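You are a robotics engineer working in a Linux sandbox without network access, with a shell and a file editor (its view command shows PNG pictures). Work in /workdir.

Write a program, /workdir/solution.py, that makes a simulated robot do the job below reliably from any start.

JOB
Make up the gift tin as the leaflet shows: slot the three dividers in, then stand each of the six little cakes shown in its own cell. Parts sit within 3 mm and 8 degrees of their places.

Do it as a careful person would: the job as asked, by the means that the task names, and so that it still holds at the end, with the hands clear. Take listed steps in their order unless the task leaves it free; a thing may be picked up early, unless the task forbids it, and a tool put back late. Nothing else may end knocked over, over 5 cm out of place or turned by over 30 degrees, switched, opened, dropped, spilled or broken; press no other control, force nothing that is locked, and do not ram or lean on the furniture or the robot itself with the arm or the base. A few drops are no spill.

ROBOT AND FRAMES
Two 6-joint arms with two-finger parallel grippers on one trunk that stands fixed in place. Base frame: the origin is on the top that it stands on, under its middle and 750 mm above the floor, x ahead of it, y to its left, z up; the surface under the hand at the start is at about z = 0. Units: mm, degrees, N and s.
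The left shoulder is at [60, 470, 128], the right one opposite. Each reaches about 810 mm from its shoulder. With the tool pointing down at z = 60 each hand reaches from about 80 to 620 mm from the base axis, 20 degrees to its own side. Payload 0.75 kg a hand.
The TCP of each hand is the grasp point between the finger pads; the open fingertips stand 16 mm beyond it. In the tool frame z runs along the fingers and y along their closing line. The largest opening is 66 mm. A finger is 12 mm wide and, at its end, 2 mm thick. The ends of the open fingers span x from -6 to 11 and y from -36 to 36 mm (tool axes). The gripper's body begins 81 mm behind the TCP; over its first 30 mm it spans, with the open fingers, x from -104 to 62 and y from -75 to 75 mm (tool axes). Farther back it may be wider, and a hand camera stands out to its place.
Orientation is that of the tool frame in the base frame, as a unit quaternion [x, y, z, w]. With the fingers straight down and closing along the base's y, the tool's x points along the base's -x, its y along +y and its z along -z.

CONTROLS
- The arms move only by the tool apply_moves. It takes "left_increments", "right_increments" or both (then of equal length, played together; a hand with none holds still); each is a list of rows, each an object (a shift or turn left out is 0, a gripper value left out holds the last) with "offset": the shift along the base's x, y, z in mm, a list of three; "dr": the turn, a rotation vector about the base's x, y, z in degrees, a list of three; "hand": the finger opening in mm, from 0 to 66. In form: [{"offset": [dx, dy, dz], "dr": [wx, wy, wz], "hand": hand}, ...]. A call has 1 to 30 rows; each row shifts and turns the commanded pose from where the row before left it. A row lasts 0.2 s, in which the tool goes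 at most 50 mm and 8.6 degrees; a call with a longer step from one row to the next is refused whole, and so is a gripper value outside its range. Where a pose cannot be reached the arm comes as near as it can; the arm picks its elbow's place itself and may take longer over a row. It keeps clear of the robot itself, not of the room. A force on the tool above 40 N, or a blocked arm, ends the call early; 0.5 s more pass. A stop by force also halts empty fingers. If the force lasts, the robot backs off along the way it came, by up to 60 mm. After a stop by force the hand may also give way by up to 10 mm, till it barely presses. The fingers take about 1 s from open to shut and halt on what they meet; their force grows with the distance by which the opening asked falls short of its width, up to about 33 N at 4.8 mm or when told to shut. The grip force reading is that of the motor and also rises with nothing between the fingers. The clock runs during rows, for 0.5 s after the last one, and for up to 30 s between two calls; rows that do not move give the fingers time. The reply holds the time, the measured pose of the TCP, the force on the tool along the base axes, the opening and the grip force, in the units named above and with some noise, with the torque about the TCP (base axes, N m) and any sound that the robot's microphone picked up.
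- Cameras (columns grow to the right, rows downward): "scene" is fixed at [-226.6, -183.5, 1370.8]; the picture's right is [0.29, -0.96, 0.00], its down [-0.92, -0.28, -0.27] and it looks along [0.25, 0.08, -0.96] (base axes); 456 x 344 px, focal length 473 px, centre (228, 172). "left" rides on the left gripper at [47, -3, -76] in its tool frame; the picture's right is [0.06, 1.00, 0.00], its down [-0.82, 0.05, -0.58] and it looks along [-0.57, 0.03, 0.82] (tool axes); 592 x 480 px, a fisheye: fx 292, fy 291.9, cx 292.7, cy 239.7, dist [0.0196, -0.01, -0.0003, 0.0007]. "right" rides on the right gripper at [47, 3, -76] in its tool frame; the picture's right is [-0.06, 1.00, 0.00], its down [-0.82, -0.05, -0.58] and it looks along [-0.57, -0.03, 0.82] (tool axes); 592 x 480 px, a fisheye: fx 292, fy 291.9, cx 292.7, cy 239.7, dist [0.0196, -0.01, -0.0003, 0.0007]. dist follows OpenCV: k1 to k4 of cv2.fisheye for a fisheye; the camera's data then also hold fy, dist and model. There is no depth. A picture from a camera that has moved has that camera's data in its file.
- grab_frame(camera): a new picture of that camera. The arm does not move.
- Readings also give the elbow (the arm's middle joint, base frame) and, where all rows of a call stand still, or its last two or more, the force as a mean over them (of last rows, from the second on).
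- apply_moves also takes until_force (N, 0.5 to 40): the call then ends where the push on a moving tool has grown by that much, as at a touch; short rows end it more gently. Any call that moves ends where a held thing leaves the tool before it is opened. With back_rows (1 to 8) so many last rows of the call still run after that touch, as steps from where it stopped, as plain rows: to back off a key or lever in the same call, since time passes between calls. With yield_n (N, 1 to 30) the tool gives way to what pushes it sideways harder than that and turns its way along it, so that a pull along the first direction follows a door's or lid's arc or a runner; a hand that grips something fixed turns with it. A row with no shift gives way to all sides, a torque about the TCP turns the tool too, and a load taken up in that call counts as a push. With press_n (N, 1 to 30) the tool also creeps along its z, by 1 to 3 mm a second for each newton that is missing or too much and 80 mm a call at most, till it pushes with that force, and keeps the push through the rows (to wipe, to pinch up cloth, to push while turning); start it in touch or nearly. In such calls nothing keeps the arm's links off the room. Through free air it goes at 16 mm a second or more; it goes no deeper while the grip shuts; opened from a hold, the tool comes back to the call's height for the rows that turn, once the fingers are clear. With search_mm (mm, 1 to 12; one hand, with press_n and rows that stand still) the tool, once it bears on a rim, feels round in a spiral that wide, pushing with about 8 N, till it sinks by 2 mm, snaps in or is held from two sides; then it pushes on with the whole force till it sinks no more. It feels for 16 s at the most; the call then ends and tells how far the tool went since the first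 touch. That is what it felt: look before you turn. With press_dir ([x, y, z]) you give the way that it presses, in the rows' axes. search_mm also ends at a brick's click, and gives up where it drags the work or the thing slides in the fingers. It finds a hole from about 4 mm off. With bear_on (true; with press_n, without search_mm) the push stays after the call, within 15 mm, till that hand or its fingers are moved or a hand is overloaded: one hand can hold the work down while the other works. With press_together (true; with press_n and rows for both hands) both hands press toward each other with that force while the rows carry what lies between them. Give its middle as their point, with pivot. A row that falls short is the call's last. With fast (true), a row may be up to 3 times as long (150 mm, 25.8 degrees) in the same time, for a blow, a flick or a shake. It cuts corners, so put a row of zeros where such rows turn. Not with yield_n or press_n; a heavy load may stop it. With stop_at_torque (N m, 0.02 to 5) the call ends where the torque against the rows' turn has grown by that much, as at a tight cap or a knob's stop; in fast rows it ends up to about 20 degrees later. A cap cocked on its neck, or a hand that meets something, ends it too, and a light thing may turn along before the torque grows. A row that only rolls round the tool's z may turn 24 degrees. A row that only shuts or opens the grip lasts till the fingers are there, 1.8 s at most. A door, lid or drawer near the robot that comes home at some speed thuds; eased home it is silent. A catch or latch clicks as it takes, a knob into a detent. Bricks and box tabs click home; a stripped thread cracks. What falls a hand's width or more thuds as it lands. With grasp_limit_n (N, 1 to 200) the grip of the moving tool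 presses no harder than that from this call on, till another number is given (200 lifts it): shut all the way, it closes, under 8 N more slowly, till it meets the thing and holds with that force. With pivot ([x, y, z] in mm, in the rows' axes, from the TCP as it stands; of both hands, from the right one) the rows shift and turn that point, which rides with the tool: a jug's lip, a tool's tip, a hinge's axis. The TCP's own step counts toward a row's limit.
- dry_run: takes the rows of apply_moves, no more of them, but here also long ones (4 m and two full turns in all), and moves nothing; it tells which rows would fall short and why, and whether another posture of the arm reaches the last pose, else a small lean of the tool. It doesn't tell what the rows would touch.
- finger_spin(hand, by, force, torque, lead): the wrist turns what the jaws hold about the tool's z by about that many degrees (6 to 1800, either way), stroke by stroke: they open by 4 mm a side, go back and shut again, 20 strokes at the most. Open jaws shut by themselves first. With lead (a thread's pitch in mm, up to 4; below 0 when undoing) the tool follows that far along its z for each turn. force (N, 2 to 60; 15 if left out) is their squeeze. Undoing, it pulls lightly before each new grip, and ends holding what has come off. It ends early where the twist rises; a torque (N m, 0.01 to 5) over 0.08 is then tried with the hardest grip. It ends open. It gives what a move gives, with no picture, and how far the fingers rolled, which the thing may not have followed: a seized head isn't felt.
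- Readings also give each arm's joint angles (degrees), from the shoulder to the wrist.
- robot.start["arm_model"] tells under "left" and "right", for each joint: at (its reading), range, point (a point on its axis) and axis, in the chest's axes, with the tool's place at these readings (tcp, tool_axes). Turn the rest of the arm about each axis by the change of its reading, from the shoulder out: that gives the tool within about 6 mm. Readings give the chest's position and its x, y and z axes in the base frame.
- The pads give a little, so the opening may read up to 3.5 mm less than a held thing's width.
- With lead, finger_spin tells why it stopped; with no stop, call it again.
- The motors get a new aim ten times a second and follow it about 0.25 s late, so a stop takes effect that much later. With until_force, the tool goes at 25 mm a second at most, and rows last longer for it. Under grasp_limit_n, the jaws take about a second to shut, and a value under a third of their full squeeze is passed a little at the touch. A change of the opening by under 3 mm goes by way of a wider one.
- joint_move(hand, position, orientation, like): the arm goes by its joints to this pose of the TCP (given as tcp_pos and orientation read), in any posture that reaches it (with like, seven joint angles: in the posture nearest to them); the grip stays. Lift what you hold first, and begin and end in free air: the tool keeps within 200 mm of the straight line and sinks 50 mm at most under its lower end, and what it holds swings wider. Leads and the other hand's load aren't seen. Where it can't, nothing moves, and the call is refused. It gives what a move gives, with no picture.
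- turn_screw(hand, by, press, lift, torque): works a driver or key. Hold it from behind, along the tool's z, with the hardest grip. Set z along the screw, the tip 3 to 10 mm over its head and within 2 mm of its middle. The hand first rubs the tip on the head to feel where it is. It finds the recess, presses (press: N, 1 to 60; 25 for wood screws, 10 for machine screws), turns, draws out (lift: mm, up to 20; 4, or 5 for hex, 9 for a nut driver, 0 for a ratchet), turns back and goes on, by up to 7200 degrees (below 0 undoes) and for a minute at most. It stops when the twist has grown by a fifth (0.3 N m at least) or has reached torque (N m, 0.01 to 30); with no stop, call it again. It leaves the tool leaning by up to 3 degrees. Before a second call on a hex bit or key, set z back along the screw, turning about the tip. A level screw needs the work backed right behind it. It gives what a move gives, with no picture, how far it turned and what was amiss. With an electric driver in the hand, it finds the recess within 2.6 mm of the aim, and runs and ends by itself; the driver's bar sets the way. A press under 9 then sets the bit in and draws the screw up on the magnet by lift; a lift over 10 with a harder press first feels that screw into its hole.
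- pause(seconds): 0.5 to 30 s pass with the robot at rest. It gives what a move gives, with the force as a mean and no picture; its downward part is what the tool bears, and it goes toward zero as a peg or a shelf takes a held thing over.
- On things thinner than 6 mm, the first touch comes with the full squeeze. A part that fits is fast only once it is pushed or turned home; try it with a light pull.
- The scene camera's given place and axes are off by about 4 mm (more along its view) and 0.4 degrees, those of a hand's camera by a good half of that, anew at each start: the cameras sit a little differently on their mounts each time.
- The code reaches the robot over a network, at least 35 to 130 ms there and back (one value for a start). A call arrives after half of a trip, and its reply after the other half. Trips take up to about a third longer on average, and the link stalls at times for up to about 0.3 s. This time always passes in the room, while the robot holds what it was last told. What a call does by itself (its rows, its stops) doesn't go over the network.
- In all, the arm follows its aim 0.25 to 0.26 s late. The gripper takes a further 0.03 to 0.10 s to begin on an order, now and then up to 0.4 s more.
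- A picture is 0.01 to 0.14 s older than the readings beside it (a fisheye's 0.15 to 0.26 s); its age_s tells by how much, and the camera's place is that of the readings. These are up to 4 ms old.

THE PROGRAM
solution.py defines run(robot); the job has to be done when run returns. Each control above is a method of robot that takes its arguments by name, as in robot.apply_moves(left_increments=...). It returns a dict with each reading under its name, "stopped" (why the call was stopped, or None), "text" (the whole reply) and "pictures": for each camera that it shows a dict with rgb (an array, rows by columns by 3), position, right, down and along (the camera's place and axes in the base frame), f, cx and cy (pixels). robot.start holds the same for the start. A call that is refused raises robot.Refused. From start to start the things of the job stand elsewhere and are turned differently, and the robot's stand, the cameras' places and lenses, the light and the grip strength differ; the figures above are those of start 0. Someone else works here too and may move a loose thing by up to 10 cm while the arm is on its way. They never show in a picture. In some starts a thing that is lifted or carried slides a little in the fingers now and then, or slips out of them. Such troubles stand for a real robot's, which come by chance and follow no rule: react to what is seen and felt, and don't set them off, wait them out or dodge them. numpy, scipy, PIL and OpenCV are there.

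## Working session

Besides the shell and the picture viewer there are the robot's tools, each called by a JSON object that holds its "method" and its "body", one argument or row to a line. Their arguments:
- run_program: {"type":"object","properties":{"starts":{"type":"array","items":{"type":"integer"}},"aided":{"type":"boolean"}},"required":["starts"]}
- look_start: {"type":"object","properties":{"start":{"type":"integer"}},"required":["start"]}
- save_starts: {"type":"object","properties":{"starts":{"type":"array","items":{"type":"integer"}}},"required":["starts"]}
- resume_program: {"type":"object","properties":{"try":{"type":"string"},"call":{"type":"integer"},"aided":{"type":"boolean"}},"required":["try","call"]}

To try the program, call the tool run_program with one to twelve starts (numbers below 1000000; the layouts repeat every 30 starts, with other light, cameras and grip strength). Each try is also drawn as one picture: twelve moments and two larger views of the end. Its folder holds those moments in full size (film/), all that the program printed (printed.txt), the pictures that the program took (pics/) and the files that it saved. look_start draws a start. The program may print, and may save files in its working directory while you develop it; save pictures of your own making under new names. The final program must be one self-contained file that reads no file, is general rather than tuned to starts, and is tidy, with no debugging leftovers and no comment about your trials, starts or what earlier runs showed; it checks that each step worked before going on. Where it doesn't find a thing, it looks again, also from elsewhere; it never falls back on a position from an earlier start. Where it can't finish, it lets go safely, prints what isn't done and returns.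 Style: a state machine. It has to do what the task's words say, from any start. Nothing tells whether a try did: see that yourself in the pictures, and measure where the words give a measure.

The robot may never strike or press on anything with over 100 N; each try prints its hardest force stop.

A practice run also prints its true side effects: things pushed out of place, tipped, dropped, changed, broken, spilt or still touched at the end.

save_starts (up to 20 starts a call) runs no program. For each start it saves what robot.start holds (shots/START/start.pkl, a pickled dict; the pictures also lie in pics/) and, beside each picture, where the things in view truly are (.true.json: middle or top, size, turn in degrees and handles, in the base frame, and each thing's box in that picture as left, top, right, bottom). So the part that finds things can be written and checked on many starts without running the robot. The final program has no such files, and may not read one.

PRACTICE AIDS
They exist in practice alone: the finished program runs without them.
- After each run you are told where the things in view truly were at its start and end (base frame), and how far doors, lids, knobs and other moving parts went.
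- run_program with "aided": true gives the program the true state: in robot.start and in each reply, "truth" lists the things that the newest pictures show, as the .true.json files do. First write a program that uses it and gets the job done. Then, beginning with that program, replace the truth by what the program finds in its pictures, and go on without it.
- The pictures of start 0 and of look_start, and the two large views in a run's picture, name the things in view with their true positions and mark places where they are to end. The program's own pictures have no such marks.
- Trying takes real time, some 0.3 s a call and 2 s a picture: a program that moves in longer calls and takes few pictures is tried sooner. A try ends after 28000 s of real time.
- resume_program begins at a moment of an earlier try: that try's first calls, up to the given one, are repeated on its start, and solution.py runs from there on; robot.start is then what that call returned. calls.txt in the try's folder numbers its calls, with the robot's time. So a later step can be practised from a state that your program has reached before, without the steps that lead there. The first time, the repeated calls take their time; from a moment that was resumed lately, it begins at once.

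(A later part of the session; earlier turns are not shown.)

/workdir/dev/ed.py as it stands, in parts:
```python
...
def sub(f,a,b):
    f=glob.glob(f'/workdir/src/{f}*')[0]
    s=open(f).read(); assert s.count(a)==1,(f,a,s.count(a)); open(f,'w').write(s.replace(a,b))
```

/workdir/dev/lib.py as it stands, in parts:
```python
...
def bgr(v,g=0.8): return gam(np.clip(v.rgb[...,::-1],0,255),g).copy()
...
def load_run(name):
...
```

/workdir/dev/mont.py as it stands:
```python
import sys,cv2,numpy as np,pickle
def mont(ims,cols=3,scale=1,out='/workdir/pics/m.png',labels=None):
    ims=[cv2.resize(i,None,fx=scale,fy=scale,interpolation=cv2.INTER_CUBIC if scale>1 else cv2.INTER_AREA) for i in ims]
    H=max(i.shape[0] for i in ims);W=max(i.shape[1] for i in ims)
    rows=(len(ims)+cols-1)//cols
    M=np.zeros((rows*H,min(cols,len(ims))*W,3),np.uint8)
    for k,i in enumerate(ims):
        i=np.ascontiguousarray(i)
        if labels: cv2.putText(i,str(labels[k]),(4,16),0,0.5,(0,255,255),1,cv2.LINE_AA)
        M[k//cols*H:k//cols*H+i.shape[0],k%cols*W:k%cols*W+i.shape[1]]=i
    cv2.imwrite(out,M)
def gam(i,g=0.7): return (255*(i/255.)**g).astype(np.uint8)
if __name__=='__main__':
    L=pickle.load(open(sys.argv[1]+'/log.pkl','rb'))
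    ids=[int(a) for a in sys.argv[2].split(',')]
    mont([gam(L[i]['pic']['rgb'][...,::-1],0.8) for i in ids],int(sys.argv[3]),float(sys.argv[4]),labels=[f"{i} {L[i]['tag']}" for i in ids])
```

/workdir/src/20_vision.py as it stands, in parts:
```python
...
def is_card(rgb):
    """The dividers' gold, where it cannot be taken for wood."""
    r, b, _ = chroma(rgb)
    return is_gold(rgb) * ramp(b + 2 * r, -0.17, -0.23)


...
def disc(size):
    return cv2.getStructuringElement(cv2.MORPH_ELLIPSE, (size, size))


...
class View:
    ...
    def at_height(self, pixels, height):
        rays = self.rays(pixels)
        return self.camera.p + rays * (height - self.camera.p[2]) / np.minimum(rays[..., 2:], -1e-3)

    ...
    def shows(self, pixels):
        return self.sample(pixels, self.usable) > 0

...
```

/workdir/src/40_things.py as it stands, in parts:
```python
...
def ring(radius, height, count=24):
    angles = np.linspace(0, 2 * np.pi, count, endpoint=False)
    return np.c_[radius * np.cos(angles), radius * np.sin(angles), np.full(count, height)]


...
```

```bash
cd /workdir && cat dev/ed.py && cat > dev/e.py <<'E'
from ed import sub
sub('45', '''        if not self.square:
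            self.spins = range(0, 360, 15)
''', '''        if self.square:  # each grip dents it a little, so it is not set anew for a trifle
            self.handling = self.handling._replace(good_fit=2.25, fair_fit=2.5)
        else:
            self.spins = range(0, 360, 15)
''')
E
cd dev && python e.py && cd .. && python dev/report.py 054
```

```text
import glob
def sub(f,a,b):
    f=glob.glob(f'/workdir/src/{f}*')[0]
    s=open(f).read(); assert s.count(a)==1,(f,a,s.count(a)); open(f,'w').write(s.replace(a,b))
054_start181 picks 9 [344 p92] real 1040.22 cpu 139.11 MB 171 tin +0 +2 +0° err 1.5 0.5 1.1 1.1 1.1 0.5
054_start182 picks 10 [381 p96] real 1075.21 cpu 146.22 MB 171 tin +3 -4 +0° err 0.5 1.1 1.5 1.1 0.5 1.8
054_start183 picks 21 [644 p156] real 1796.03 cpu 266.35 MB 187 tin +0 -3 +0° err 1.5 1.1 2.1 1.5 1.1 0.5
     [230 p66] TROUBLE right arm: stopped in row 13 (right hand): the held thing left the tool; the commanded pose is now the measured one
     [290 p78] TROUBLE the green macaron is no longer where it was
054_start184 picks 10 [418 p118] real 1367.38 cpu 193.53 MB 175 tin +1 -6 +0° err 1.1 2.5 1.1 1.1 1.1 0.5
     [53 p22] TROUBLE the long divider is nowhere to be seen
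054_start185 picks 13 [440 p114] real 1440.84 cpu 209.63 MB 172 tin -1 +3 +0° err 0.5 1.1 1.1 0.5 1.1 2.5
     [309 p86] TROUBLE right arm: stopped in row 10 (right hand): the held thing left the tool; the commanded pose is now the measured one
     [327 p89] TROUBLE left arm: stopped in row 5 (left hand): the held thing left the tool; the commanded pose is now the measured one
054_start186 picks 11 [420 p111] real 1263.54 cpu 162.59 MB 171 tin +3 -4 +0° err 0.5 1.8 0.5 2.1 1.8 0.5
054_start187 picks 11 [426 p109] real 1249.73 cpu 163.09 MB 171 tin +0 -2 +0° err 0.5 1.1 0.5 1.1 2.1 1.1
054_start188 picks 23 [670 p165] real 1993.99 cpu 334.80 MB 206 tin -13 +2 -1° err 1.6 0.7 0.7 0.7 0.7 0.7
     [419 p111] TROUBLE right arm: stopped in row 11 (right hand): the held thing left the tool; the commanded pose is now the measured one
     [540 p139] TROUBLE right arm: stopped in row 10 (right hand): the held thing left the tool; the commanded pose is now the measured one
     [557 p142] TROUBLE right arm: stopped in row 9 (right hand): the held thing left the tool; the commanded pose is now the measured one
     [595 p149] TROUBLE right arm: stopped in row 9 (right hand): the held thing left the tool; the commanded pose is now the measured one
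     [633 p156] TROUBLE right arm: stopped in row 8 (right hand): the held thing left the tool; the commanded pose is now the measured one
054_start189 picks 13 [458 p121] real 1379.74 cpu 179.88 MB 172 tin +2 -3 +1° err 0.7 1.6 0.7 0.7 0.7 1.6
054_start190 picks 11 [383 p106] real 1217.54 cpu 176.81 MB 172 tin +1 -4 +0° err 1.8 1.1 1.1 0.5 0.5 1.8
     [199 p62] TROUBLE left arm: stopped in row 9 (left hand): the held thing left the tool; the commanded pose is now the measured one
     [312 p89] TROUBLE right arm: stopped in row 2 (right hand): the held thing left the tool; the commanded pose is now the measured one
054_start191 picks 11 [409 p114] real 1256.25 cpu 186.67 MB 172 tin +1 -2 +0° err 1.5 1.1 1.8 1.8 1.1 1.1
054_start194 picks 13 [454 p116] real 1372.87 cpu 188.28 MB 171 tin +1 +0 +0° err 1.1 0.5 0.5 2.1 0.5 1.1
     [114 p36] TROUBLE left arm: stopped in row 2 (left hand): the held thing left the tool; the commanded pose is now the measured one
     [416 p107] TROUBLE the coconut ball is no longer where it was
```

```bash
cd /workdir && awk -F'[][ ]' '$2<=62' runs/054_start184/trace.txt | grep -v -E "  cake|  outline" | cut -c1-170 | head -90
```

```text
[0 p0] {'OPENBLAS_NUM_THREADS': '1', 'OMP_NUM_THREADS': '1'}
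[0 p0] STATE PREPARE None
[4 p2] STATE SURVEY None
[5 p3] TIN 0.72 <202.9 4.0 0.0 y0.0 t0.0>
[5 p3] BOARD <200.5 4.6 0.0 y-0.1 t0.0>
[7 p4] look l [-2.1 0.3 -0.3 8.6 2.8 3.0 0.2 1.8 2.0] [116 203] [119 238]
[9 p5] look l [0.0 -0.0 0.1 -1.1 0.5 -0.4 -0.0 0.3 0.0] [113 290] [130 343]
[9 p5]  aim left [-0.0 0.0 20.0] <78.0 74.8 191.1 y45.0 t145.0> True
[11 p6] look l [0.1 -0.1 0.0 0.8 1.4 -0.8 0.1 0.1 0.2] [63 89] [74 115]
[14 p7] look r [0.1 -0.2 0.1 9.8 -5.4 2.4 -1.0 0.9 -1.6] [106 191] [116 237]
[16 p8] look r [0.1 0.1 0.1 -2.0 -0.7 0.5 0.1 0.2 0.1] [39 234] [68 306]
[16 p8]  aim right [-0.0 0.0 20.0] <76.4 -74.6 186.1 y-45.0 t145.0> True
[18 p9] look r [-0.1 0.1 -0.0 2.3 -1.3 -1.0 -0.1 0.2 -0.3] [40 75] [76 124]
[19 p9] stand [10.3 -0.6] [0 12 24 0 14 28] [0 14 28 0 14 28]
[19 p9]   divider [-0.3 0.5 2.2 -0.2 0.0 -0.1] [114 66 57] [120 74 120]
[19 p9]   divider [-0.8 0.3 -0.1 -0.2 -0.1 0.1] [91] [120]
[19 p9]   divider [-0.5 -0.5 0.5 -0.7 -0.2 0.3] [104 101 39] [120 120 79]
[19 p9]   divider [-0.1 2.1 0.5 0.6 -0.7 -0.8] [105 105 85 78] [116 120 120 120]
[19 p9]  locate short divider None -> <200.7 219.2 23.2 y-0.0 t0.2> 1.68
[19 p9]   divider [-0.8 0.3 -0.1 -0.2 -0.1 0.1] [91] [120]
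[19 p9]   divider [-0.5 -0.5 0.5 -0.7 -0.2 0.3] [104 101 39] [120 120 79]
[19 p9]   divider [-0.1 2.1 0.5 0.6 -0.7 -0.8] [105 105 85 78] [116 120 120 120]
[19 p9]  locate short divider None -> <200.1 270.0 20.9 y0.2 t0.2> 1.69
[19 p9]  locate pink fondant None -> <192.0 -200.7 24.4 y-71.4 t0.0> 1.41
[19 p9]  locate lemon fondant None -> <272.2 -272.8 24.0 y0.1 t0.0> 1.45
[19 p9]  locate chocolate truffle None -> <120.4 -210.2 23.5 y-0.0 t0.0> 1.25
[19 p9]  locate coconut ball None -> <199.9 -272.6 23.9 y0.0 t0.0> 1.42
[19 p9]  locate green macaron None -> <311.6 -199.1 23.9 y0.0 t0.0> 1.43
[19 p9]  locate purple macaron None -> <128.5 -141.0 23.6 y-0.0 t0.0> 1.33
[19 p9]  locate raspberry dome None -> <38.5 -146.5 15.5 y-4.4 t103.9> 1.37
[19 p9]  locate apricot dome None -> <272.6 -140.6 24.2 y-0.0 t0.0> 1.33
[19 p9] STATE READ_LEAFLET None
[19 p9]  aim left [370.6 44.4 0.0] <276.2 46.7 156.5 y180.0 t145.0> True
[21 p10] look l [-0.0 -0.0 -0.1 -0.3 0.1 -1.1 0.3 -0.0 -0.1] [64 75] [64 75]
[21 p10] leaflet 1.85 <386.5 63.0 0.0 y2.0 t0.0> [-3.2 -7.5 -0.4] [147] [149]
[22 p10]  aim right [419.0 -69.5 61.9] <340.7 -70.8 152.3 y180.0 t130.0> True
[24 p11] look r [0.0 0.0 0.0 0.0 0.0 0.0 0.0 -0.0 0.0] [0 0] [0 0]
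[24 p11]   panel pink fondant 0.01
[24 p11]   panel chocolate truffle 0.01
[24 p11]   panel green macaron 0.01
[24 p11]   panel lemon fondant 0.07
[24 p11]   panel raspberry dome 0.05
[24 p11]   panel coconut ball 0.01
[24 p11] STATE NEXT_PART None
[24 p11] STATE FIND long divider
[25 p11]  aim left [200.5 4.6 0.0] <196.5 28.3 271.4 y105.0 t175.0> True
[27 p12] look l [0.1 0.1 0.1 -0.5 -0.1 1.2 -0.0 0.0 -0.1] [99 241] [101 298]
[27 p12]  locate apricot dome <272.6 -140.6 24.2 y-0.0 t0.0> -> <272.1 -139.8 23.9 y0.0 t0.0> 1.34
[27 p12]  aim left [220.5 4.6 20.0] <211.9 24.2 201.7 y120.0 t170.0> True
[29 p13] look l [0.0 0.0 0.0 0.1 -0.1 0.0 0.0 -0.0 -0.0] [94 207] [97 255]
[29 p13]  locate green macaron <311.6 -199.1 23.9 y0.0 t0.0> -> <311.3 -198.3 24.0 y-0.0 t0.0> 1.44
[29 p13]  locate raspberry dome <38.5 -146.5 15.5 y-4.4 t103.9> -> <39.9 -146.5 15.8 y1.7 t101.8> 1.39
[29 p13]  locate apricot dome <272.1 -139.8 23.9 y0.0 t0.0> -> <272.4 -141.1 23.9 y0.0 t0.0> 1.35
[29 p13]  aim left [50.5 4.8 20.0] <81.2 7.1 281.9 y180.0 t155.0> True
[31 p14] look l [-0.4 -0.1 0.0 -0.3 1.3 0.5 0.3 0.1 -0.1] [111 249] [122 256]
[31 p14]  locate raspberry dome <39.9 -146.5 15.8 y1.7 t101.8> -> <38.7 -146.3 15.8 y-3.6 t103.0> 1.40
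[31 p14]  aim left [220.8 174.6 20.0] <199.7 142.7 280.9 y-120.0 t170.0> True
[33 p15] look l [0.1 0.0 -0.0 -0.6 -0.1 0.6 -0.0 -0.1 -0.1] [110 158] [110 244]
[33 p15]   divider [0.5 -0.7 -1.3 0.9 0.3 0.8] [82] [120]
[33 p15]  locate short divider <200.7 219.2 23.2 y-0.0 t0.2> -> <201.2 218.5 21.9 y0.8 t0.8> 1.52
[33 p15]   divider [1.2 -0.9 -1.4 1.2 0.2 0.3] [94] [120]
[33 p15]  locate short divider <200.1 270.0 20.9 y0.2 t0.2> -> <201.3 269.1 19.5 y0.5 t1.0> 1.74
[34 p15]  aim right [220.3 -165.4 20.0] <298.1 -245.0 263.4 y135.0 t155.0> True
[36 p16] look r [0.2 -0.2 0.1 1.8 0.4 2.6 0.6 -0.2 0.1] [83 145] [111 200]
[36 p16]  locate pink fondant <192.0 -200.7 24.4 y-71.4 t0.0> -> <191.9 -200.2 24.0 y-71.1 t0.0> 1.44
[36 p16]  locate lemon fondant <272.2 -272.8 24.0 y0.1 t0.0> -> <271.9 -272.7 24.0 y0.7 t0.0> 1.45
[36 p16]  locate chocolate truffle <120.4 -210.2 23.5 y-0.0 t0.0> -> <120.3 -210.7 23.9 y-0.0 t0.0> 1.31
[36 p16]  locate coconut ball <199.9 -272.6 23.9 y0.0 t0.0> -> <199.6 -272.6 23.9 y-0.0 t0.0> 1.42
[36 p16]  locate green macaron <311.3 -198.3 24.0 y-0.0 t0.0> -> <311.0 -198.3 24.0 y0.0 t0.0> 1.45
[36 p16]  locate purple macaron <128.5 -141.0 23.6 y-0.0 t0.0> -> <127.7 -140.1 23.9 y0.0 t0.0> 1.37
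[36 p16]  locate apricot dome <272.4 -141.1 23.9 y0.0 t0.0> -> <271.9 -139.9 24.0 y-0.0 t0.0> 1.30
[36 p16]  aim right [50.3 -165.2 20.0] <51.6 -190.6 286.4 y-90.0 t175.0> True
[38 p17] look r [-0.3 0.0 -0.1 -0.9 0.3 -0.1 -0.2 0.1 0.1] [102 160] [148 185]
[38 p17]  locate pink fondant <191.9 -200.2 24.0 y-71.1 t0.0> -> <192.0 -200.2 24.0 y-69.5 t0.0> 1.45
[38 p17]  locate lemon fondant <271.9 -272.7 24.0 y0.7 t0.0> -> <272.6 -272.6 24.0 y0.6 t0.0> 1.44
[38 p17]  locate chocolate truffle <120.3 -210.7 23.9 y-0.0 t0.0> -> <119.5 -210.8 23.9 y0.0 t0.0> 1.33
[38 p17]  locate coconut ball <199.6 -272.6 23.9 y-0.0 t0.0> -> <200.2 -272.5 23.9 y-0.0 t0.0> 1.42
[38 p17]  locate purple macaron <127.7 -140.1 23.9 y0.0 t0.0> -> <128.3 -139.2 23.9 y0.0 t0.0> 1.43
[38 p17]  locate raspberry dome <38.7 -146.3 15.8 y-3.6 t103.0> -> <38.4 -146.7 15.8 y-3.3 t103.5> 1.38
[38 p17]  locate apricot dome <271.9 -139.9 24.0 y-0.0 t0.0> -> <272.7 -140.0 23.9 y-0.0 t0.0> 1.33
[39 p17]  aim left [50.8 174.8 20.0] <84.9 191.9 280.9 y30.0 t170.0> True
[41 p18] look l [0.2 0.2 -0.1 -0.6 -1.0 -0.4 0.2 -0.1 -0.2] [102 260] [103 330]
[41 p18]   divider [1.7 1.1 0.0 -0.9 -0.0 -1.1] [99] [120]
[41 p18]  locate short divider <201.2 218.5 21.9 y0.8 t0.8> -> <202.9 219.7 21.9 y-0.3 t0.3> 1.83
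[41 p18]   divider [1.6 1.1 0.1 -0.6 -0.0 -0.8] [65] [79]
[41 p18]  locate short divider <201.3 269.1 19.5 y0.5 t1.0> -> <202.9 270.2 19.6 y-0.3 t0.4> 1.83
[42 p18]  aim right [220.1 -335.4 20.0] <315.8 -392.1 263.4 y150.0 t155.0> True
[44 p19] look r [0.1 0.2 0.0 0.4 2.9 -0.1 -0.1 -0.1 -0.1] [42 55] [75 65]
[44 p19]  locate pink fondant <192.0 -200.2 24.0 y-69.5 t0.0> -> <191.9 -199.2 24.0 y-71.6 t0.0> 1.43
[44 p19]  locate lemon fondant <272.6 -272.6 24.0 y0.6 t0.0> -> <271.9 -271.3 24.0 y0.6 t0.0> 1.43
```

```bash
cd /workdir && awk -F'[][ ]' '$2>=400' runs/054_start188/trace.txt | grep -E "STATE PICK|GRIP|MISFIT|TROUBLE|PLAN" | cut -c1-190 | head -90
```

```text
[411 p110] MISFIT raspberry dome 12.36 <-11.6 0.1 4.4 y3.7 t27.7>
[411 p110] STATE CHOOSE_GRIP raspberry dome
[411 p110] PLAN right <207.1 -97.3 43.9 y155.4 t180.0> 39 <247.9 -271.1 33.7 y-120.0 t155.0> <244.1 -277.8 24.6 y84.6 t2.7>
[411 p110] STATE PICK raspberry dome
[417 p111] GRIP 28.30 4.50 [0.6 0.2 -0.7 0.1 -0.1 0.0]
[419 p111] TROUBLE right arm: stopped in row 11 (right hand): the held thing left the tool; the commanded pose is now the measured one
[439 p119] MISFIT raspberry dome 39.72 <-7.4 5.2 0.0 y132.1 t105.9>
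[439 p119] STATE CHOOSE_GRIP raspberry dome
[439 p119] PLAN right <196.9 -92.2 41.5 y-49.0 t180.0> 39 <204.2 -97.5 41.5 y-49.0 t180.0> <203.0 -96.1 28.0 y131.0 t105.9>
[439 p119] STATE PICK raspberry dome
[446 p120] GRIP 28.30 4.50 [-0.2 0.8 -0.5 0.2 -0.1 0.1]
[455 p122] MISFIT raspberry dome 39.47 <-0.6 1.7 -0.0 y132.4 t105.2>
[455 p122] STATE CHOOSE_GRIP raspberry dome
[455 p122] PLAN right <204.4 -96.9 39.5 y131.2 t180.0> 39 <246.8 -276.2 35.3 y-150.0 t180.0> <244.1 -277.8 23.8 y-150.0 t105.2>
[455 p122] STATE PICK raspberry dome
[462 p123] GRIP 31.20 4.80 [0.5 0.4 0.2 0.1 -0.2 0.0]
[477 p126] MISFIT raspberry dome 188.47 <43.8 -183.3 -4.4 y-154.0 t103.7>
[477 p126] STATE CHOOSE_GRIP raspberry dome
[477 p126] PLAN right <251.8 -276.0 31.2 y-155.1 t145.0> 52 <327.6 -344.9 35.9 y-60.0 t125.0> <323.8 -338.2 26.7 y120.0 t13.7>
[477 p126] STATE PICK raspberry dome
[484 p127] GRIP 31.00 5.60 [-0.7 0.4 -0.5 -0.1 -0.1 -0.0]
[498 p130] MISFIT raspberry dome 276.44 <130.1 -243.9 -3.7 y1.3 t0.0>
[498 p130] STATE CHOOSE_GRIP raspberry dome
[498 p130] PLAN right <331.3 -340.4 35.8 y-150.0 t180.0> 52 <206.2 -93.1 39.5 y-136.3 t180.0> <204.0 -95.3 28.0 y13.7 t0.0>
[498 p130] STATE PICK raspberry dome
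[506 p131] GRIP 29.10 5.40 [-0.5 -0.8 -0.2 -0.3 0.1 0.1]
[525 p136] MISFIT raspberry dome 0.44 <-0.1 0.4 -0.0 y1.0 t0.0>
[530 p138] MISFIT coconut ball 225.15 <45.6 -220.4 -4.4 y1.0 t0.0>
[530 p138] STATE CHOOSE_GRIP coconut ball
[530 p138] PLAN right <246.5 -374.2 35.1 y-150.0 t180.0> 52 <204.4 -156.7 39.5 y134.0 t180.0> <202.2 -154.5 28.0 y-76.0 t0.0>
[530 p138] STATE PICK coconut ball
[538 p139] GRIP 33.10 4.00 [-0.8 0.4 -0.2 0.0 0.2 0.1]
[540 p139] TROUBLE right arm: stopped in row 10 (right hand): the held thing left the tool; the commanded pose is now the measured one
[548 p141] MISFIT coconut ball 175.49 <93.6 -148.4 -3.2 y-61.2 t102.4>
[548 p141] STATE CHOOSE_GRIP coconut ball
[548 p141] PLAN right <289.3 -297.8 33.9 y-62.2 t155.0> 52 <247.7 -324.4 37.1 y-60.0 t125.0> <243.9 -317.8 27.9 y120.0 t22.4>
[548 p141] STATE PICK coconut ball
[555 p142] GRIP 33.00 3.90 [-1.0 -0.5 0.9 -0.1 0.0 -0.1]
[557 p142] TROUBLE right arm: stopped in row 9 (right hand): the held thing left the tool; the commanded pose is now the measured one
[565 p144] MISFIT coconut ball 153.33 <99.1 -117.0 -3.2 y-47.4 t108.8>
[565 p144] STATE CHOOSE_GRIP coconut ball
[565 p144] PLAN right <301.2 -271.3 36.3 y-138.6 t180.0> 52 <245.4 -320.5 36.4 y120.0 t180.0> <243.9 -317.8 24.9 y-150.0 t108.8>
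[565 p144] STATE PICK coconut ball
[574 p145] GRIP 35.00 3.60 [0.6 0.6 -0.1 0.2 -0.0 0.2]
[588 p148] MISFIT coconut ball 168.26 <45.8 -161.9 -3.4 y-142.6 t107.5>
[588 p148] STATE CHOOSE_GRIP coconut ball
[588 p148] PLAN right <252.1 -311.9 32.3 y-143.7 t145.0> 52 <247.7 -324.4 36.5 y-60.0 t125.0> <243.9 -317.8 27.3 y120.0 t17.5>
[588 p148] STATE PICK coconut ball
[594 p149] GRIP 33.00 3.30 [-1.0 0.2 0.8 0.1 -0.2 0.3]
[595 p149] TROUBLE right arm: stopped in row 9 (right hand): the held thing left the tool; the commanded pose is now the measured one
[603 p151] MISFIT coconut ball 173.43 <34.5 -169.9 -2.8 y39.0 t87.7>
[603 p151] STATE CHOOSE_GRIP coconut ball
[603 p151] PLAN right <239.3 -320.0 34.3 y-142.1 t155.0> 52 <247.7 -324.4 34.8 y-60.0 t125.0> <243.9 -317.8 25.7 y120.0 t7.7>
[603 p151] STATE PICK coconut ball
[609 p152] GRIP 32.60 5.50 [0.9 -0.7 0.2 -0.1 -0.1 0.3]
[623 p155] MISFIT coconut ball 177.66 <49.9 -170.5 -3.9 y1.2 t0.0>
[623 p155] STATE CHOOSE_GRIP coconut ball
[623 p155] PLAN right <250.8 -322.8 35.6 y-135.0 t180.0> 52 <204.4 -155.8 39.5 y133.8 t180.0> <202.2 -153.5 28.0 y-91.2 t0.0>
[623 p155] STATE PICK coconut ball
[632 p156] GRIP 32.80 4.70 [-0.8 -0.0 0.9 0.1 0.2 -0.0]
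[633 p156] TROUBLE right arm: stopped in row 8 (right hand): the held thing left the tool; the commanded pose is now the measured one
[641 p158] MISFIT coconut ball 176.43 <49.8 -169.2 -4.0 y1.1 t0.0>
[641 p158] STATE CHOOSE_GRIP coconut ball
[641 p158] PLAN right <251.7 -323.6 35.5 y-165.0 t180.0> 52 <204.2 -156.6 39.5 y133.9 t180.0> <202.0 -154.3 28.0 y-61.1 t0.0>
[641 p158] STATE PICK coconut ball
[649 p159] GRIP 30.70 4.30 [0.1 -1.6 -1.0 -0.3 -0.2 0.1]
[667 p164] MISFIT coconut ball 0.88 <-0.2 0.9 -0.1 y1.1 t0.0>
```

```bash
cd /workdir && awk -F'[][ ]' '$2>=45 && $2<=75' runs/054_start184/trace.txt | grep -v -E "  cake|  outline|locate (pink|lemon|choc|coco|green|purple|rasp|apri)" | cut -c1-170 | head -50; ls runs/054_start184/pics | head -40 | tr '\n' ' '; cat src/50_scene.py
```

```text
[45 p19]  aim left [221.0 344.6 20.0] <319.4 404.0 267.0 y-150.0 t155.0> True
[47 p20] look l [-0.0 0.3 0.0 1.7 2.2 1.6 -0.5 0.1 0.0] [72 59] [79 65]
[47 p20]   divider [-1.8 2.0 -0.7 -1.2 -0.4 0.9] [99] [120]
[47 p20]  locate short divider <202.9 219.7 21.9 y-0.3 t0.3> -> <201.1 221.7 21.3 y0.7 t1.4> 1.83
[47 p20]   divider [-1.4 1.5 -0.4 -1.1 -0.2 0.6] [92] [120]
[47 p20]  locate short divider <202.9 270.2 19.6 y-0.3 t0.4> -> <201.5 271.8 19.2 y0.3 t0.7> 1.70
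[48 p20]  aim right [50.1 -335.2 20.0] <157.8 -307.6 263.4 y-165.0 t155.0> True
[50 p21] look r [0.0 0.0 0.0 0.3 0.1 -0.1 0.0 -0.0 0.1] [75 0] [90 0]
[51 p21]  aim left [51.0 344.8 20.0] <151.7 289.3 267.0 y150.0 t155.0> True
[53 p22] look l [0.0 -0.1 0.0 0.5 -0.2 -0.3 -0.0 -0.1 -0.1] [94 69] [94 79]
[53 p22]   divider [0.5 -2.8 0.6 0.8 -0.1 -0.4] [112] [120]
[53 p22]  locate short divider <201.1 221.7 21.3 y0.7 t1.4> -> <201.6 218.9 21.9 y0.2 t0.6> 2.07
[53 p22]   divider [0.6 -3.0 0.1 0.2 -0.0 0.1] [115] [120]
[53 p22]  locate short divider <201.5 271.8 19.2 y0.3 t0.7> -> <202.2 268.8 19.3 y0.4 t0.6> 2.13
[53 p22] TROUBLE the long divider is nowhere to be seen
[53 p22] STATE RECOVER long divider
[55 p22] STATE FIND long divider
[55 p22]  aim left [200.5 4.6 0.0] <196.5 28.3 271.4 y105.0 t175.0> True
[57 p23] look l [0.2 -0.1 0.1 0.1 0.0 0.1 -0.0 -0.0 0.0] [98 239] [99 298]
[57 p23]  aim left [220.5 4.6 20.0] <211.9 24.2 201.7 y120.0 t170.0> True
[59 p24] look l [-0.0 -0.1 -0.0 0.2 0.1 -0.2 0.1 -0.0 -0.0] [95 208] [98 254]
[59 p24]  aim left [50.5 4.8 20.0] <106.0 105.5 267.0 y-120.0 t155.0> True
[61 p25] look l [-0.1 -0.1 -0.0 0.3 0.5 -0.3 0.1 0.2 0.2] [131 238] [135 271]
[61 p25]   divider [0.1 0.5 0.2 0.1 -0.1 -0.3] [90] [160]
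[61 p25]  locate long divider None -> <201.8 169.8 21.2 y-0.2 t0.1> 1.25
[61 p25]   divider [-0.6 -0.8 -0.5 1.1 0.3 0.7] [85] [120]
[61 p25]  locate short divider <201.6 218.9 21.9 y0.2 t0.6> -> <201.0 218.2 21.4 y0.9 t0.6> 1.57
[61 p25]   divider [-0.5 0.8 -0.6 1.1 0.3 0.1] [95] [120]
[61 p25]  locate short divider <202.2 268.8 19.3 y0.4 t0.6> -> <201.7 269.6 18.7 y0.5 t0.6> 1.76
[61 p25]  aim left [201.8 169.8 21.2] <199.5 129.9 119.2 y-90.0 t145.0> True
[63 p26] look l [-0.1 0.1 0.0 0.5 -0.8 0.3 0.1 0.1 0.1] [50 14] [70 14]
[63 p26]   divider [-1.0 -0.3 -1.0 1.8 0.0 0.2] [131] [160]
[63 p26]  locate long divider <201.8 169.8 21.2 y-0.2 t0.1> -> <200.8 169.4 20.2 y-0.0 t1.9> 1.82
[63 p26]  aim left [200.8 169.4 20.2] <213.3 207.3 118.2 y75.0 t145.0> True
[66 p27] look l [0.0 -0.0 -0.0 1.1 0.3 0.3 -0.3 -0.2 0.2] [95 209] [99 288]
[66 p27]   divider [0.2 0.5 -0.7 -0.3 0.1 0.1] [132 95] [160 160]
[66 p27]  locate long divider <200.8 169.4 20.2 y-0.0 t1.9> -> <201.0 170.0 19.5 y0.0 t1.6> 1.58
[66 p27]   divider [0.0 1.8 0.5 -0.3 -0.3 -0.8] [91 93] [120 101]
[66 p27]  locate short divider <201.0 218.2 21.4 y0.9 t0.6> -> <201.0 220.0 22.0 y0.1 t0.3> 1.85
[66 p27]   divider [-0.5 1.4 1.4 0.5 0.0 0.2] [99] [120]
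[66 p27]  locate short divider <201.7 269.6 18.7 y0.5 t0.6> -> <201.2 271.0 20.1 y0.6 t1.1> 1.83
[66 p27] STATE CHECK_FIT long divider
[66 p27] MISFIT long divider 117.53 <165.7 -0.0 -5.5 y-90.0 t1.6>
[66 p27] STATE CHOOSE_GRIP long divider
[66 p27]  choose long divider 2.71
[66 p27] PLAN left <204.1 169.4 38.5 y-180.0 t178.4> 28 <201.0 1.1 44.0 y90.0 t180.0> <201.0 4.2 25.0 y-90.0 t0.0>
[66 p27] STATE PICK long divider
[71 p28] look l [-0.0 0.1 -0.0 0.2 -0.2 0.3 -0.0 0.0 0.1] [22 57] [22 58]
[71 p28]   divider [0.8 -0.2 0.1 -0.2 -0.0 -0.4] [123] [126]
[71 p28]  track long divider <201.9 169.8 19.6 y-0.3 t1.4> [0.8 -0.2 0.1 -0.2 -0.0 -0.4] 2.17
000_left.json 000_left.png 000_right.json 000_right.png 000_scene.json 000_scene.png 002_left.json 002_left.png 005_right.json 005_right.png 006_scene.json 006_scene.png 008_left.json 008_left.png 011_left.json 011_left.png 014_left.json 014_left.png 018_right.json 018_right.png 021_right.json 021_right.png 024_right.json 024_right.png 029_left.json 029_left.png 033_right.json 033_right.png 037_left.json 037_left.png 039_left.json 039_left.png 042_left.json 042_left.png 045_left.json 045_left.png 049_right.json 049_right.png 052_right.json 052_right.png # ---------------------------------------------------------------- the scene

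class Scene:
    """What is known of where things are. The board, as first seen, fixes the frame."""

    def __init__(self, robot):
        readings = dict(robot.start)
        self.robot = robot
        self.arms = [Arm(robot, side, readings) for side in ("left", "right")]
        self.board = self.tin = self.leaflet = None
        self.tin_doubt = spread(4, 4, 3)
        self.stand = Pose()
        self.dividers = [Divider("long divider", 176, LONG_SLOT),
                         *(Divider("short divider", 117, slot) for slot in SHORT_SLOTS)]
        self.cakes = [Cake(name) for name in FLAVOURS]
        self.clips = {}

    def other(self, arm):
        return self.arms[arm is self.arms[0]]

    def onlookers(self, place):
        """Both arms, the nearer one first unless its camera is dazzled."""
        return sorted(self.arms, key=lambda arm: math.dist(arm.home.p, place) + 5000 * arm.last_view.burnt.mean())

    def furniture(self):
        """The stand, the arms' bases, and the leaflet or, till it is found, all the room that it may take."""
        behind_board = [self.board @ Pose((BOARD_HALF[0], y, 0)) for y in (-400, 0, 400)]
        leaflets = [self.leaflet] if self.leaflet else behind_board
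        groups = [(STAND, self.stand)] + [(LEAFLET, pose) for pose in leaflets]
        groups += [(ARM_BASE, Pose(arm.linkage.shoulder * (1, 1, 0))) for arm in self.arms]
        return [solid.carried_by(pose) for solids, pose in groups for solid in solids]

    def parts(self, but=None):
        return [part for part in self.dividers + self.cakes if part.pose and part is not but]

    def screens(self, but=None):
        """All that stands on the table or the board."""
        tin = [solid.carried_by(self.tin) for solid in [TIN_BASE] + TIN_WALLS]
        return self.furniture() + tin + [part.solid for part in self.parts(but)]

    def solids(self, but=None):
        return [*ROOM, BOARD.carried_by(self.board), *self.clips.values()] + self.screens(but)

    def supports(self, part, pose):
        """What a part in about this pose may rest on."""
        return self.solids(part) + [PERCH.carried_by(self.tin)] * int(pose.p[2] > 49)

    @staticmethod
    def board_in(view, askew, reaches):
        """The board's pose by a view whose camera may be askew by about so many degrees, or None."""
        patch = is_board(view.smooth) - is_wood(view.smooth), (0, 0), BOARD_HALF
        _, board = view.find_pattern([patch], (270, 0, BOARD_TOP), 300, range(-45, 46, 3), 8)
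        prior = spread(15, 15, 4 * askew, askew, askew, 3)
        match = match_edges([view.sighting(board_outline, board.nudged)], prior, reaches)
        return board.nudged(match.x) if match.share > 0.3 else None

    def overviews(self):
        """Views of the board, for as long as more are wanted: by the fixed camera, then by each hand.

        If it is the hands that find the board, only their cameras' places are trusted, not their axes.
        """
        view = View(self.robot.grab_frame(camera="scene")["pictures"]["scene"])
        self.board = self.board or self.board_in(view, 0.001, (12, 6, 3))
        if self.board:
            yield view
        views = [arm.overlook() for arm in self.arms]
        boards = [self.board_in(view, 4, (45, 25, 12, 6, 3)) for view in views]
        if all(boards):
            eyes = [board.inverse() @ view.camera for board, view in zip(boards, views)]
            self.board = self.board or between(*(view.camera for view in views)) @ between(*eyes).inverse()
            for view, eye in zip(views, eyes):
                view.camera = self.board @ eye
                yield view

    def find_tin(self):
        """Empty or filled, the tin is a gap in the blue of the board with a green rim."""
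        for view in self.overviews():
            blue, green = is_board(view.smooth), is_tin(view.smooth) * ramp(chroma(view.smooth)[0], -0.12, -0.2)
            patches = [(evidence, (0, 0), np.add(TIN_RIM_HALF, wider))
                       for evidence, wider in ((-2.5 * green, -10), (3 * green - blue, 2), (blue, 16))]
            score, tin = view.find_pattern(patches, self.board.p + Z * 22, 130, range(-90, 90, 3), 3)
            trace('TIN', float(score), tin)
            if score > 0.4:
                self.move_tin(tin)
                self.tin_doubt = spread(4, 4, 3)
                return True
        return False

    def find_stand(self, views):
        sightings = [view.sighting(stand_outline, lambda x: Pose((*x, 0))) for view in views]
        match = match_edges(sightings, spread(8, 8), (20, 10, 5, 3))
        self.stand = Pose((*match.x, 0))
        trace('stand', match.x, match.found, match.sought)

    def find_leaflet(self, views):
        paper = is_paper(views[-1].smooth) - is_wood(views[-1].smooth) - is_board(views[-1].smooth)
        score, foot = views[-1].find_pattern([(paper, (12, 0), (8, SHEET_HALF)), (-paper, (-8, 0), (8, SHEET_HALF))],
                                             self.board.to_world(X * 170), 220, range(-20, 21, 2))
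        sightings = [view.sighting(lambda eye: [SHEET_EDGES], lambda x: foot.slid(x) @ SHEET) for view in views]
        match = match_edges(sightings, spread(10, 20, 3), (30, 20, 10, 5, 3))
        trace('leaflet', score, foot, match.x, match.found, match.sought)
        if score > 1.2 and match.found[-1] > 0.6 * match.sought[-1]:
            self.leaflet = foot.slid(match.x)

    def read_panel(self, view):
        """The cakes that the leaflet shows in the six cells, or None if they can't be told."""
        shown = []
        for cell in CELLS:
            spots = (np.vstack([ring(radius, 0) for radius in (5, 8, 11)]) + cell.p * (1, 1, 0)) * PANEL_SCALE
            pixels = view.project((self.leaflet @ PANEL).to_world(spots))
            colours = view.sample(pixels)
            colour = chroma(np.median(colours[colours.sum(1) >= np.median(colours.sum(1))], 0))[:2]
            off, cake = min(((math.dist(colour, cake.flavour.printed), cake) for cake in self.cakes), key=first)
            trace('  panel', cake.name, off)
            if off > 0.22 or cake in shown or not view.shows(pixels).all():
                return None
            shown.append(cake)
        return shown

    def look(self, *arms):
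        """Take a picture with each hand, and learn from them where the hands and the tin truly are."""
        views = [arm.photograph() for arm in arms]
        tools = [arm.pose for arm in arms]
        blocks = [np.arange(6) + 3 + 6 * k for k in range(len(arms))]
        for arm in self.arms:
            if arm.held:
                arm.held.pose = arm.load
        screens = self.furniture() + [part.solid for part in self.parts()]

        def sightings(arm, view, tool, block):
            def seen(x):
                return (tool.nudged(x[block]) @ arm.mount).inverse()

            arm.mask_gripper(view)
            view.screens = self.other(arm).solids()
            return [Sighting(view, board_outline, lambda x: seen(x) @ self.board, screens),
                    Sighting(view, tin_outline, lambda x: seen(x) @ self.tin.slid(x), screens)]

        prior = linalg.block_diag(self.tin_doubt, *(arm.calibration.doubt(arm.joints) for arm in arms))
        unsure = np.sqrt(np.diag(prior).max())
        match = match_edges(sum(map(sightings, arms, views, tools, blocks), []), prior,
                            (45, 30, 15, 6, 3) if unsure > 3.5 else (16, 8, 4, 3))
        trace('look', ''.join(a.side[0] for a in arms), match.x, match.found, match.sought)
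        if match.found[1::2].sum() < 0.2 * match.sought[1::2].sum() - math.dist(views[0].camera.p, self.tin.p) / 15:
            raise TinMoved("the tin is not where it was")
        self.move_tin(self.tin.slid(match.x))
        self.tin_doubt = np.linalg.inv(match.information + match.stiffness)[:3, :3] + spread(0.2, 0.2, 0.08)
        for arm, view, tool, block in zip(arms, views, tools, blocks):
            information, pull = match.about(block)
            true = tool.nudged(match.x[block])
            expected_error = true.step_from(arm.reading) - match.x[block]
            arm.calibration.learn(arm.joints, information, pull + information @ expected_error)
            view.camera = true @ arm.mount
        return views

    def move_tin(self, pose):
        for part in self.parts():
            if part.placed:
                part.pose = pose @ self.tin.inverse() @ part.pose
        self.tin = pose

    def locate(self, part, views):
        """Tells whether the views show a part, where it was or elsewhere. It is lost if they should and don't."""
        screens = self.screens(part)

        def showing(pose):
            return [view for view in views if math.dist(view.camera.p, pose.p) < 420
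                    and view.sees(pose.to_world(part.landmarks), screens).mean() > 0.6]

        def fitted(pose):
            quality, pose = part.find(showing(pose), pose, screens, self.supports(part, pose))
            apart = all(np.median(other.solid.distance(pose.to_world(part.points))) > 3 for other in self.parts(part))
            return quality * apart, pose

        if part.pose and not showing(part.pose):
            return False
        fits = [fitted(part.pose) if part.pose else (0, None)]
        taken = [other.pose for other in self.parts(part)]
        guesses = itertools.chain(*map(part.guesses, views), [self.tin @ part.place] if part.handled else [])
        for guess in guesses if fits[0][0] < 1.15 else []:
            on_table = guess.p[2] < 30 and math.dist(guess.p, self.board.p) < 500
            resting = on_table or PERCH.distance(self.tin.to_local(guess.p)) < 22
            if resting and all(math.dist(guess.p, pose.p) > 15 for pose in taken) and showing(guess):
                fits.append(fitted(guess))
                taken.append(guess)
        quality, pose = max(fits, key=lambda fit: fit[0] + (fit[0] > 1 and len(showing(fit[1]))))
        if part.pose or pose: trace(' locate', part.name, part.pose, '->', pose, float(quality))
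        part.pose = pose if quality > 1 else None
        return quality > 1

    def locate_loose(self, views, but=None):
        for part in self.dividers + self.cakes:
            if not part.placed and part is not but:
                self.locate(part, views)

    def misfit(self, part):
        return part.misfit(self.tin @ part.place)

    def track(self, part, views):
        """Follow a part through a small move; tells whether it was found."""
        quality, pose = part.track(views, part.pose, self.screens(part), self.supports(part, part.pose))
        trace(' track', part.name, pose, pose.step_from(part.pose), quality)
        if quality > 1:
            part.pose = pose
        return quality > 1

    def measure_hold(self, arm, *watchers, standing_at=None):
        """See how the held part sits in the fingers now; tells whether it was seen there."""
        part, views = arm.held, self.look(arm, *watchers)
        start = Pose((*arm.load.p[:2], standing_at or arm.load.p[2]), arm.load.R)
        trace('STANDS' if standing_at else 'HELD', part.name, arm.opening)
        quality, pose = part.track_held(views, start, self.screens(part), 0.3 if standing_at else 1.2)
        trace(' track', part.name, pose, pose.step_from(arm.load), quality)
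        if quality > 1:
            arm.grip = pose.inverse() @ arm.pose
        part.pose = arm.load
        return quality > 1
```

```bash
cd /workdir && ls runs/054_start184/pics/*.png | head -24 | xargs -n1 basename | tr '\n' ' '; cat dev/lib.py | head -80; cat dev/t_goes.py
```

```text
000_left.png 000_right.png 000_scene.png 002_left.png 005_right.png 006_scene.png 008_left.png 011_left.png 014_left.png 018_right.png 021_right.png 024_right.png 029_left.png 033_right.png 037_left.png 039_left.png 042_left.png 045_left.png 049_right.png 052_right.png 057_left.png 061_right.png 065_left.png 069_right.png import glob,pickle,sys,json,time
sys.path.insert(0,'/workdir/dev')
from mont import mont,gam
for _f in sorted(glob.glob('/workdir/src/[1-9]*.py'))+['/workdir/src/dev_head.py']:
    exec(compile(open(_f).read(),_f,'exec'))
def shot(n): return pickle.load(open(f'/workdir/shots/{n}/start.pkl','rb'))
def shot_truth(n):
    T={}
    for f in glob.glob(f'/workdir/shots/{n}/pics/*.true.json'):
        d=json.load(open(f))
        for t in (d if isinstance(d,list) else d['things']):
            if 'size' in t: T[t['name']+(str(round(t['centre'][1])) if 'short' in t['name'] else '')]=t
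    return T
def bgr(v,g=0.8): return gam(np.clip(v.rgb[...,::-1],0,255),g).copy()
def draw(im,px,col=(0,0,255),s=1,r=0):
    for p in np.asarray(px).reshape(-1,2):
        cv2.circle(im,tuple(np.round(((p+.5)*s-.5)*16).astype(int).tolist()),int(16*max(r,.6)),col,-1,cv2.LINE_AA,4)
def poly(im,px,col=(0,0,255),s=1,closed=True):
    cv2.polylines(im,[np.round(((np.asarray(px).reshape(-1,2)+.5)*s-.5)*16).astype(np.int32)],closed,col,1,cv2.LINE_AA,4)
def up(im,s): return cv2.resize(im,None,fx=s,fy=s,interpolation=cv2.INTER_CUBIC)
def load_run(name):
    run=glob.glob('/workdir/runs/'+name)[0]
    calls,views=pickle.load(open(run+'/calls.pkl','rb'))
    files=[f for f in sorted(glob.glob(run+'/pics/*.png'),key=lambda f:int(f.split('/')[-1].split('_')[0])) if not f.split('/')[-1].startswith('000')]
    grabs=[(i,c) for i,c in enumerate(calls) if c[0]=='grab_frame']
    V={};K=glob.glob(run+'/bright.pkl') and pickle.load(open(run+'/bright.pkl','rb'))
    for k,((i,c),f) in enumerate(zip(grabs,files),1):
        cam=c[1]['camera']
        assert f.endswith(cam+'.png'),(f,cam)
        if k in views: V[k]=(f,c,i,cam,views[k])
    class L(dict):
        def __missing__(s,k):
            f,c,i,cam,(p,R,us,gain)=V[k]
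            pic=dict(c[2]['pictures'][cam]);pic['rgb']=cv2.imread(f)[...,::-1];pic['index']=None
            if K: pic['rgb']=np.clip(pic['rgb']*K[cam],0,255).astype(np.uint8)
            v=View(pic,gain);v.gain=gain;v.rgb=developed(pic['rgb'].astype(np.float32),gain);v.smooth=cv2.GaussianBlur(v.rgb,(0,0),.8);v.camera=Pose(p,R);v.index=k;v.side=cam;v.call=i;v.truth=c[2].get('truth')
            v.usable=np.unpackbits(us)[:v.usable.size].reshape(v.usable.shape)
            s[k]=v;return v
    return calls,L()
class _FakeRobot:
    def __init__(s): s.start=shot(0)
def scene_at(name,V,k):
    """Scene as known right after picture k."""
    sn=pickle.load(open(glob.glob('/workdir/runs/'+name)[0]+'/snaps.pkl','rb'))[k]
    P=lambda p:p and Pose(*p)
    sc=Scene(_FakeRobot())
    sc.board,sc.tin,sc.leaflet,sc.stand=[P(sn[a]) for a in('board','tin','leaflet','stand')]
    for part,(p,pl) in zip(sc.dividers+sc.cakes,sn['parts']): part.pose,part.placed=P(p),pl
    V[k].screens=[Solid(P(p),h,r) for p,h,r in sn['screens']]
    sc.tool,sc.grip,sc.opening,sc.held=P(sn['tool']),P(sn['grip']),sn['opening'],sn['held']
    sc.by={p.name:p for p in sc.dividers+sc.cakes}
    return sc
def tagged(name,tag):
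    import re
    for l in open(glob.glob('/workdir/runs/'+name)[0]+'/trace.txt'):
        m=re.match(r'\[\d+ p(\d+)\] +(?:%s) (\w+ \w+)'%tag,l)
        if m: yield int(m[1]),m[2]
def cake_crop(v,pose,shape=None,mm=28,px=160,g=.8):
    c=v.project(pose.p).astype(int);d=math.dist(v.camera.p,pose.p);h=int(mm*292/d);s=px/h
    im=up(cv2.copyMakeBorder(bgr(v,g),200,200,200,200,cv2.BORDER_CONSTANT)[c[1]-h+200:c[1]+h+200,c[0]-h+200:c[0]+h+200],s)
    for P in ((shape,CUP) if shape is not None else ()):
        poly(im,cv2.convexHull((v.project(pose.to_world(P))-c+h).astype(np.float32)),s=s)
    return im
def truth_upto(calls,i):
    T={}
    for c in calls[:i+1]:
        if isinstance(c[2],dict):
            for t in c[2].get('truth') or []:
                if 'size' in t: T[t['name']]=t
    return T
def replay(name):
    """Re-run all looks of a run with the present code; yields (scene, arms, views, calls, call index)."""
    run=glob.glob('/workdir/runs/'+name)[0]
    calls,_=pickle.load(open(run+'/calls.pkl','rb'));S=pickle.load(open(run+'/snaps.pkl','rb'))
    files=[f for f in sorted(glob.glob(run+'/pics/*.png'),key=lambda f:int(f.split('/')[-1].split('_')[0])) if not f.split('/')[-1].startswith('000')]
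    grabs=[i for i,c in enumerate(calls) if c[0]=='grab_frame']
    K=glob.glob(run+'/bright.pkl') and pickle.load(open(run+'/bright.pkl','rb'))
    class R:
        start=calls[0][2];k=0
        def grab_frame(s,camera):
exec(open("/workdir/dev/lib.py").read())
bad=tot=hit=n=0
for r in runs('036','037','041','048'):
    calls,V=load_run(r);S=pickle.load(open('/workdir/runs/'+r+'/snaps.pkl','rb'))
    for k in sorted(S)[:60]:
        if S[k]['held'] or S.get(k-1,S[k])['held']: continue
        sc=scene_at(r,V,k);v=V[k]
        for d in sc.dividers:
            if d.pose and math.dist(v.camera.p,d.pose.p)<420 and v.sees(d.pose.to_world(d.landmarks),sc.screens(d)).mean()>.6:
                tot+=1
                if any(d.goes_on([v],d.pose.spun(s),sc.screens(d)) for s in d.spins): bad+=1;print('rejected',r,k,d.name,_fmt(d.pose))
                if d.length>150 and not d.placed:
                    s=sc.dividers[1];n+=1;hit+=any(s.goes_on([v],(d.pose@Pose(X*20)).spun(a),sc.screens(d)) for a in s.spins)
        V.clear()
print('real rejected',bad,'of',tot,'; impostors rejected',hit,'of',n)
```

```bash
cd /workdir && cat > dev/t.py <<'E'
exec(open("/workdir/dev/lib.py").read())
calls,V=load_run('054_start184')
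ims=[]
for k in (4,5,15,18):
    v=V[k];im=bgr(v)
    gold = cv2.morphologyEx((is_card(v.smooth) * v.usable > 0.5).astype(np.uint8), cv2.MORPH_CLOSE, disc(5))
    cs=cv2.findContours(gold, cv2.RETR_EXTERNAL, cv2.CHAIN_APPROX_NONE)[0]
    cv2.drawContours(im,cs,-1,(0,0,255),1)
    for c in cs:
        m,s,y=cv2.minAreaRect(v.at_height(c[:,0],27)[:,:2].astype(np.float32))
        if max(s)>30: print(k,np.round(m),np.round(s),v.shows(c + ring(3, 0, 8)[:, :2]).all())
    ims.append(im)
cv2.imwrite('pics/t184.png',np.vstack([np.hstack(ims[:2]),np.hstack(ims[2:])]))
E
python dev/t.py; grep -n -A8 "^def is_card\|^def gold_edge\|^def is_gold" src/*0_*.py
```

```text
4 [421. -44.] [21. 46.] True
4 [452.  23.] [ 43. 105.] False
4 [261. 169.] [ 7. 55.] True
4 [170. 169.] [  7. 117.] False
4 [201. 219.] [115.   4.] True
4 [201. 270.] [116.   4.] True
5 [ 274. -276.] [33. 69.] True
5 [ 491. -201.] [ 3. 38.] False
5 [ 319. -199.] [23. 67.] True
5 [473. 108.] [58. 50.] False
5 [230. 168.] [  5. 120.] True
5 [143. 168.] [49.  4.] True
5 [222. 220.] [ 5. 77.] False
15 [201. 268.] [113.  12.] True
15 [236. 219.] [ 7. 45.] True
15 [475.  83.] [52. 19.] False
15 [177. 219.] [63.  7.] True
15 [259. 170.] [53.  4.] True
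15 [443.  46.] [44. 75.] True
15 [200. 169.] [52.  4.] True
15 [144. 169.] [44.  3.] True
15 [418. -33.] [25. 33.] True
18 [ 281. -273.] [17. 63.] False
18 [ 322. -204.] [23. 52.] True
18 [142. 169.] [ 5. 52.] True
18 [231. 168.] [  5. 112.] True
18 [206. 219.] [ 4. 94.] True
18 [188. 269.] [ 6. 85.] False
src/20_vision.py:33:def is_gold(rgb):
src/20_vision.py-34-    r, b, v = chroma(rgb)
src/20_vision.py-35-    return (ramp(r, -0.2, -0.12) * ramp(r, 0.2, 0.14) * ramp(b, -0.17, -0.25) * ramp(b, -0.75, -0.65)
src/20_vision.py-36-            * ramp(v, 25, 40))
src/20_vision.py-37-
src/20_vision.py-38-
src/20_vision.py:39:def is_card(rgb):
src/20_vision.py-40-    """The dividers' gold, where it cannot be taken for wood."""
src/20_vision.py-41-    r, b, _ = chroma(rgb)
src/20_vision.py-42-    return is_gold(rgb) * ramp(b + 2 * r, -0.17, -0.23)
src/20_vision.py-43-
src/20_vision.py-44-
src/20_vision.py-45-def is_paper(rgb):
src/20_vision.py-46-    r, b, v = chroma(rgb)
src/20_vision.py-47-    return (ramp(r, -0.16, -0.11) * ramp(r, 0.06, 0.02) * ramp(b, -0.2, -0.13) * ramp(b, 0.09, 0.05)
--
src/20_vision.py:87:def gold_edge(inside, outside):
src/20_vision.py-88-    (r, b, _), (outer_r, outer_b, _) = chroma(inside), chroma(outside)
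src/20_vision.py-89-    golden = ramp(r, -0.24, -0.17) * ramp(r, 0.2, 0.14) * ramp(b + 2 * r, -0.1, -0.18) * ramp(b, -0.04, -0.12)
src/20_vision.py-90-    stands_out = np.maximum(is_wood(outside), brighter(outside, inside)) * (1 - is_card(outside))
src/20_vision.py-91-    return np.maximum(golden * ramp(r - b - outer_r + outer_b, 0.1, 0.18), is_card(inside) * stands_out)
src/20_vision.py-92-
src/20_vision.py-93-
src/20_vision.py-94-def paper_edge(inside, outside):
src/20_vision.py-95-    return is_paper(inside) * is_wood(outside)
```

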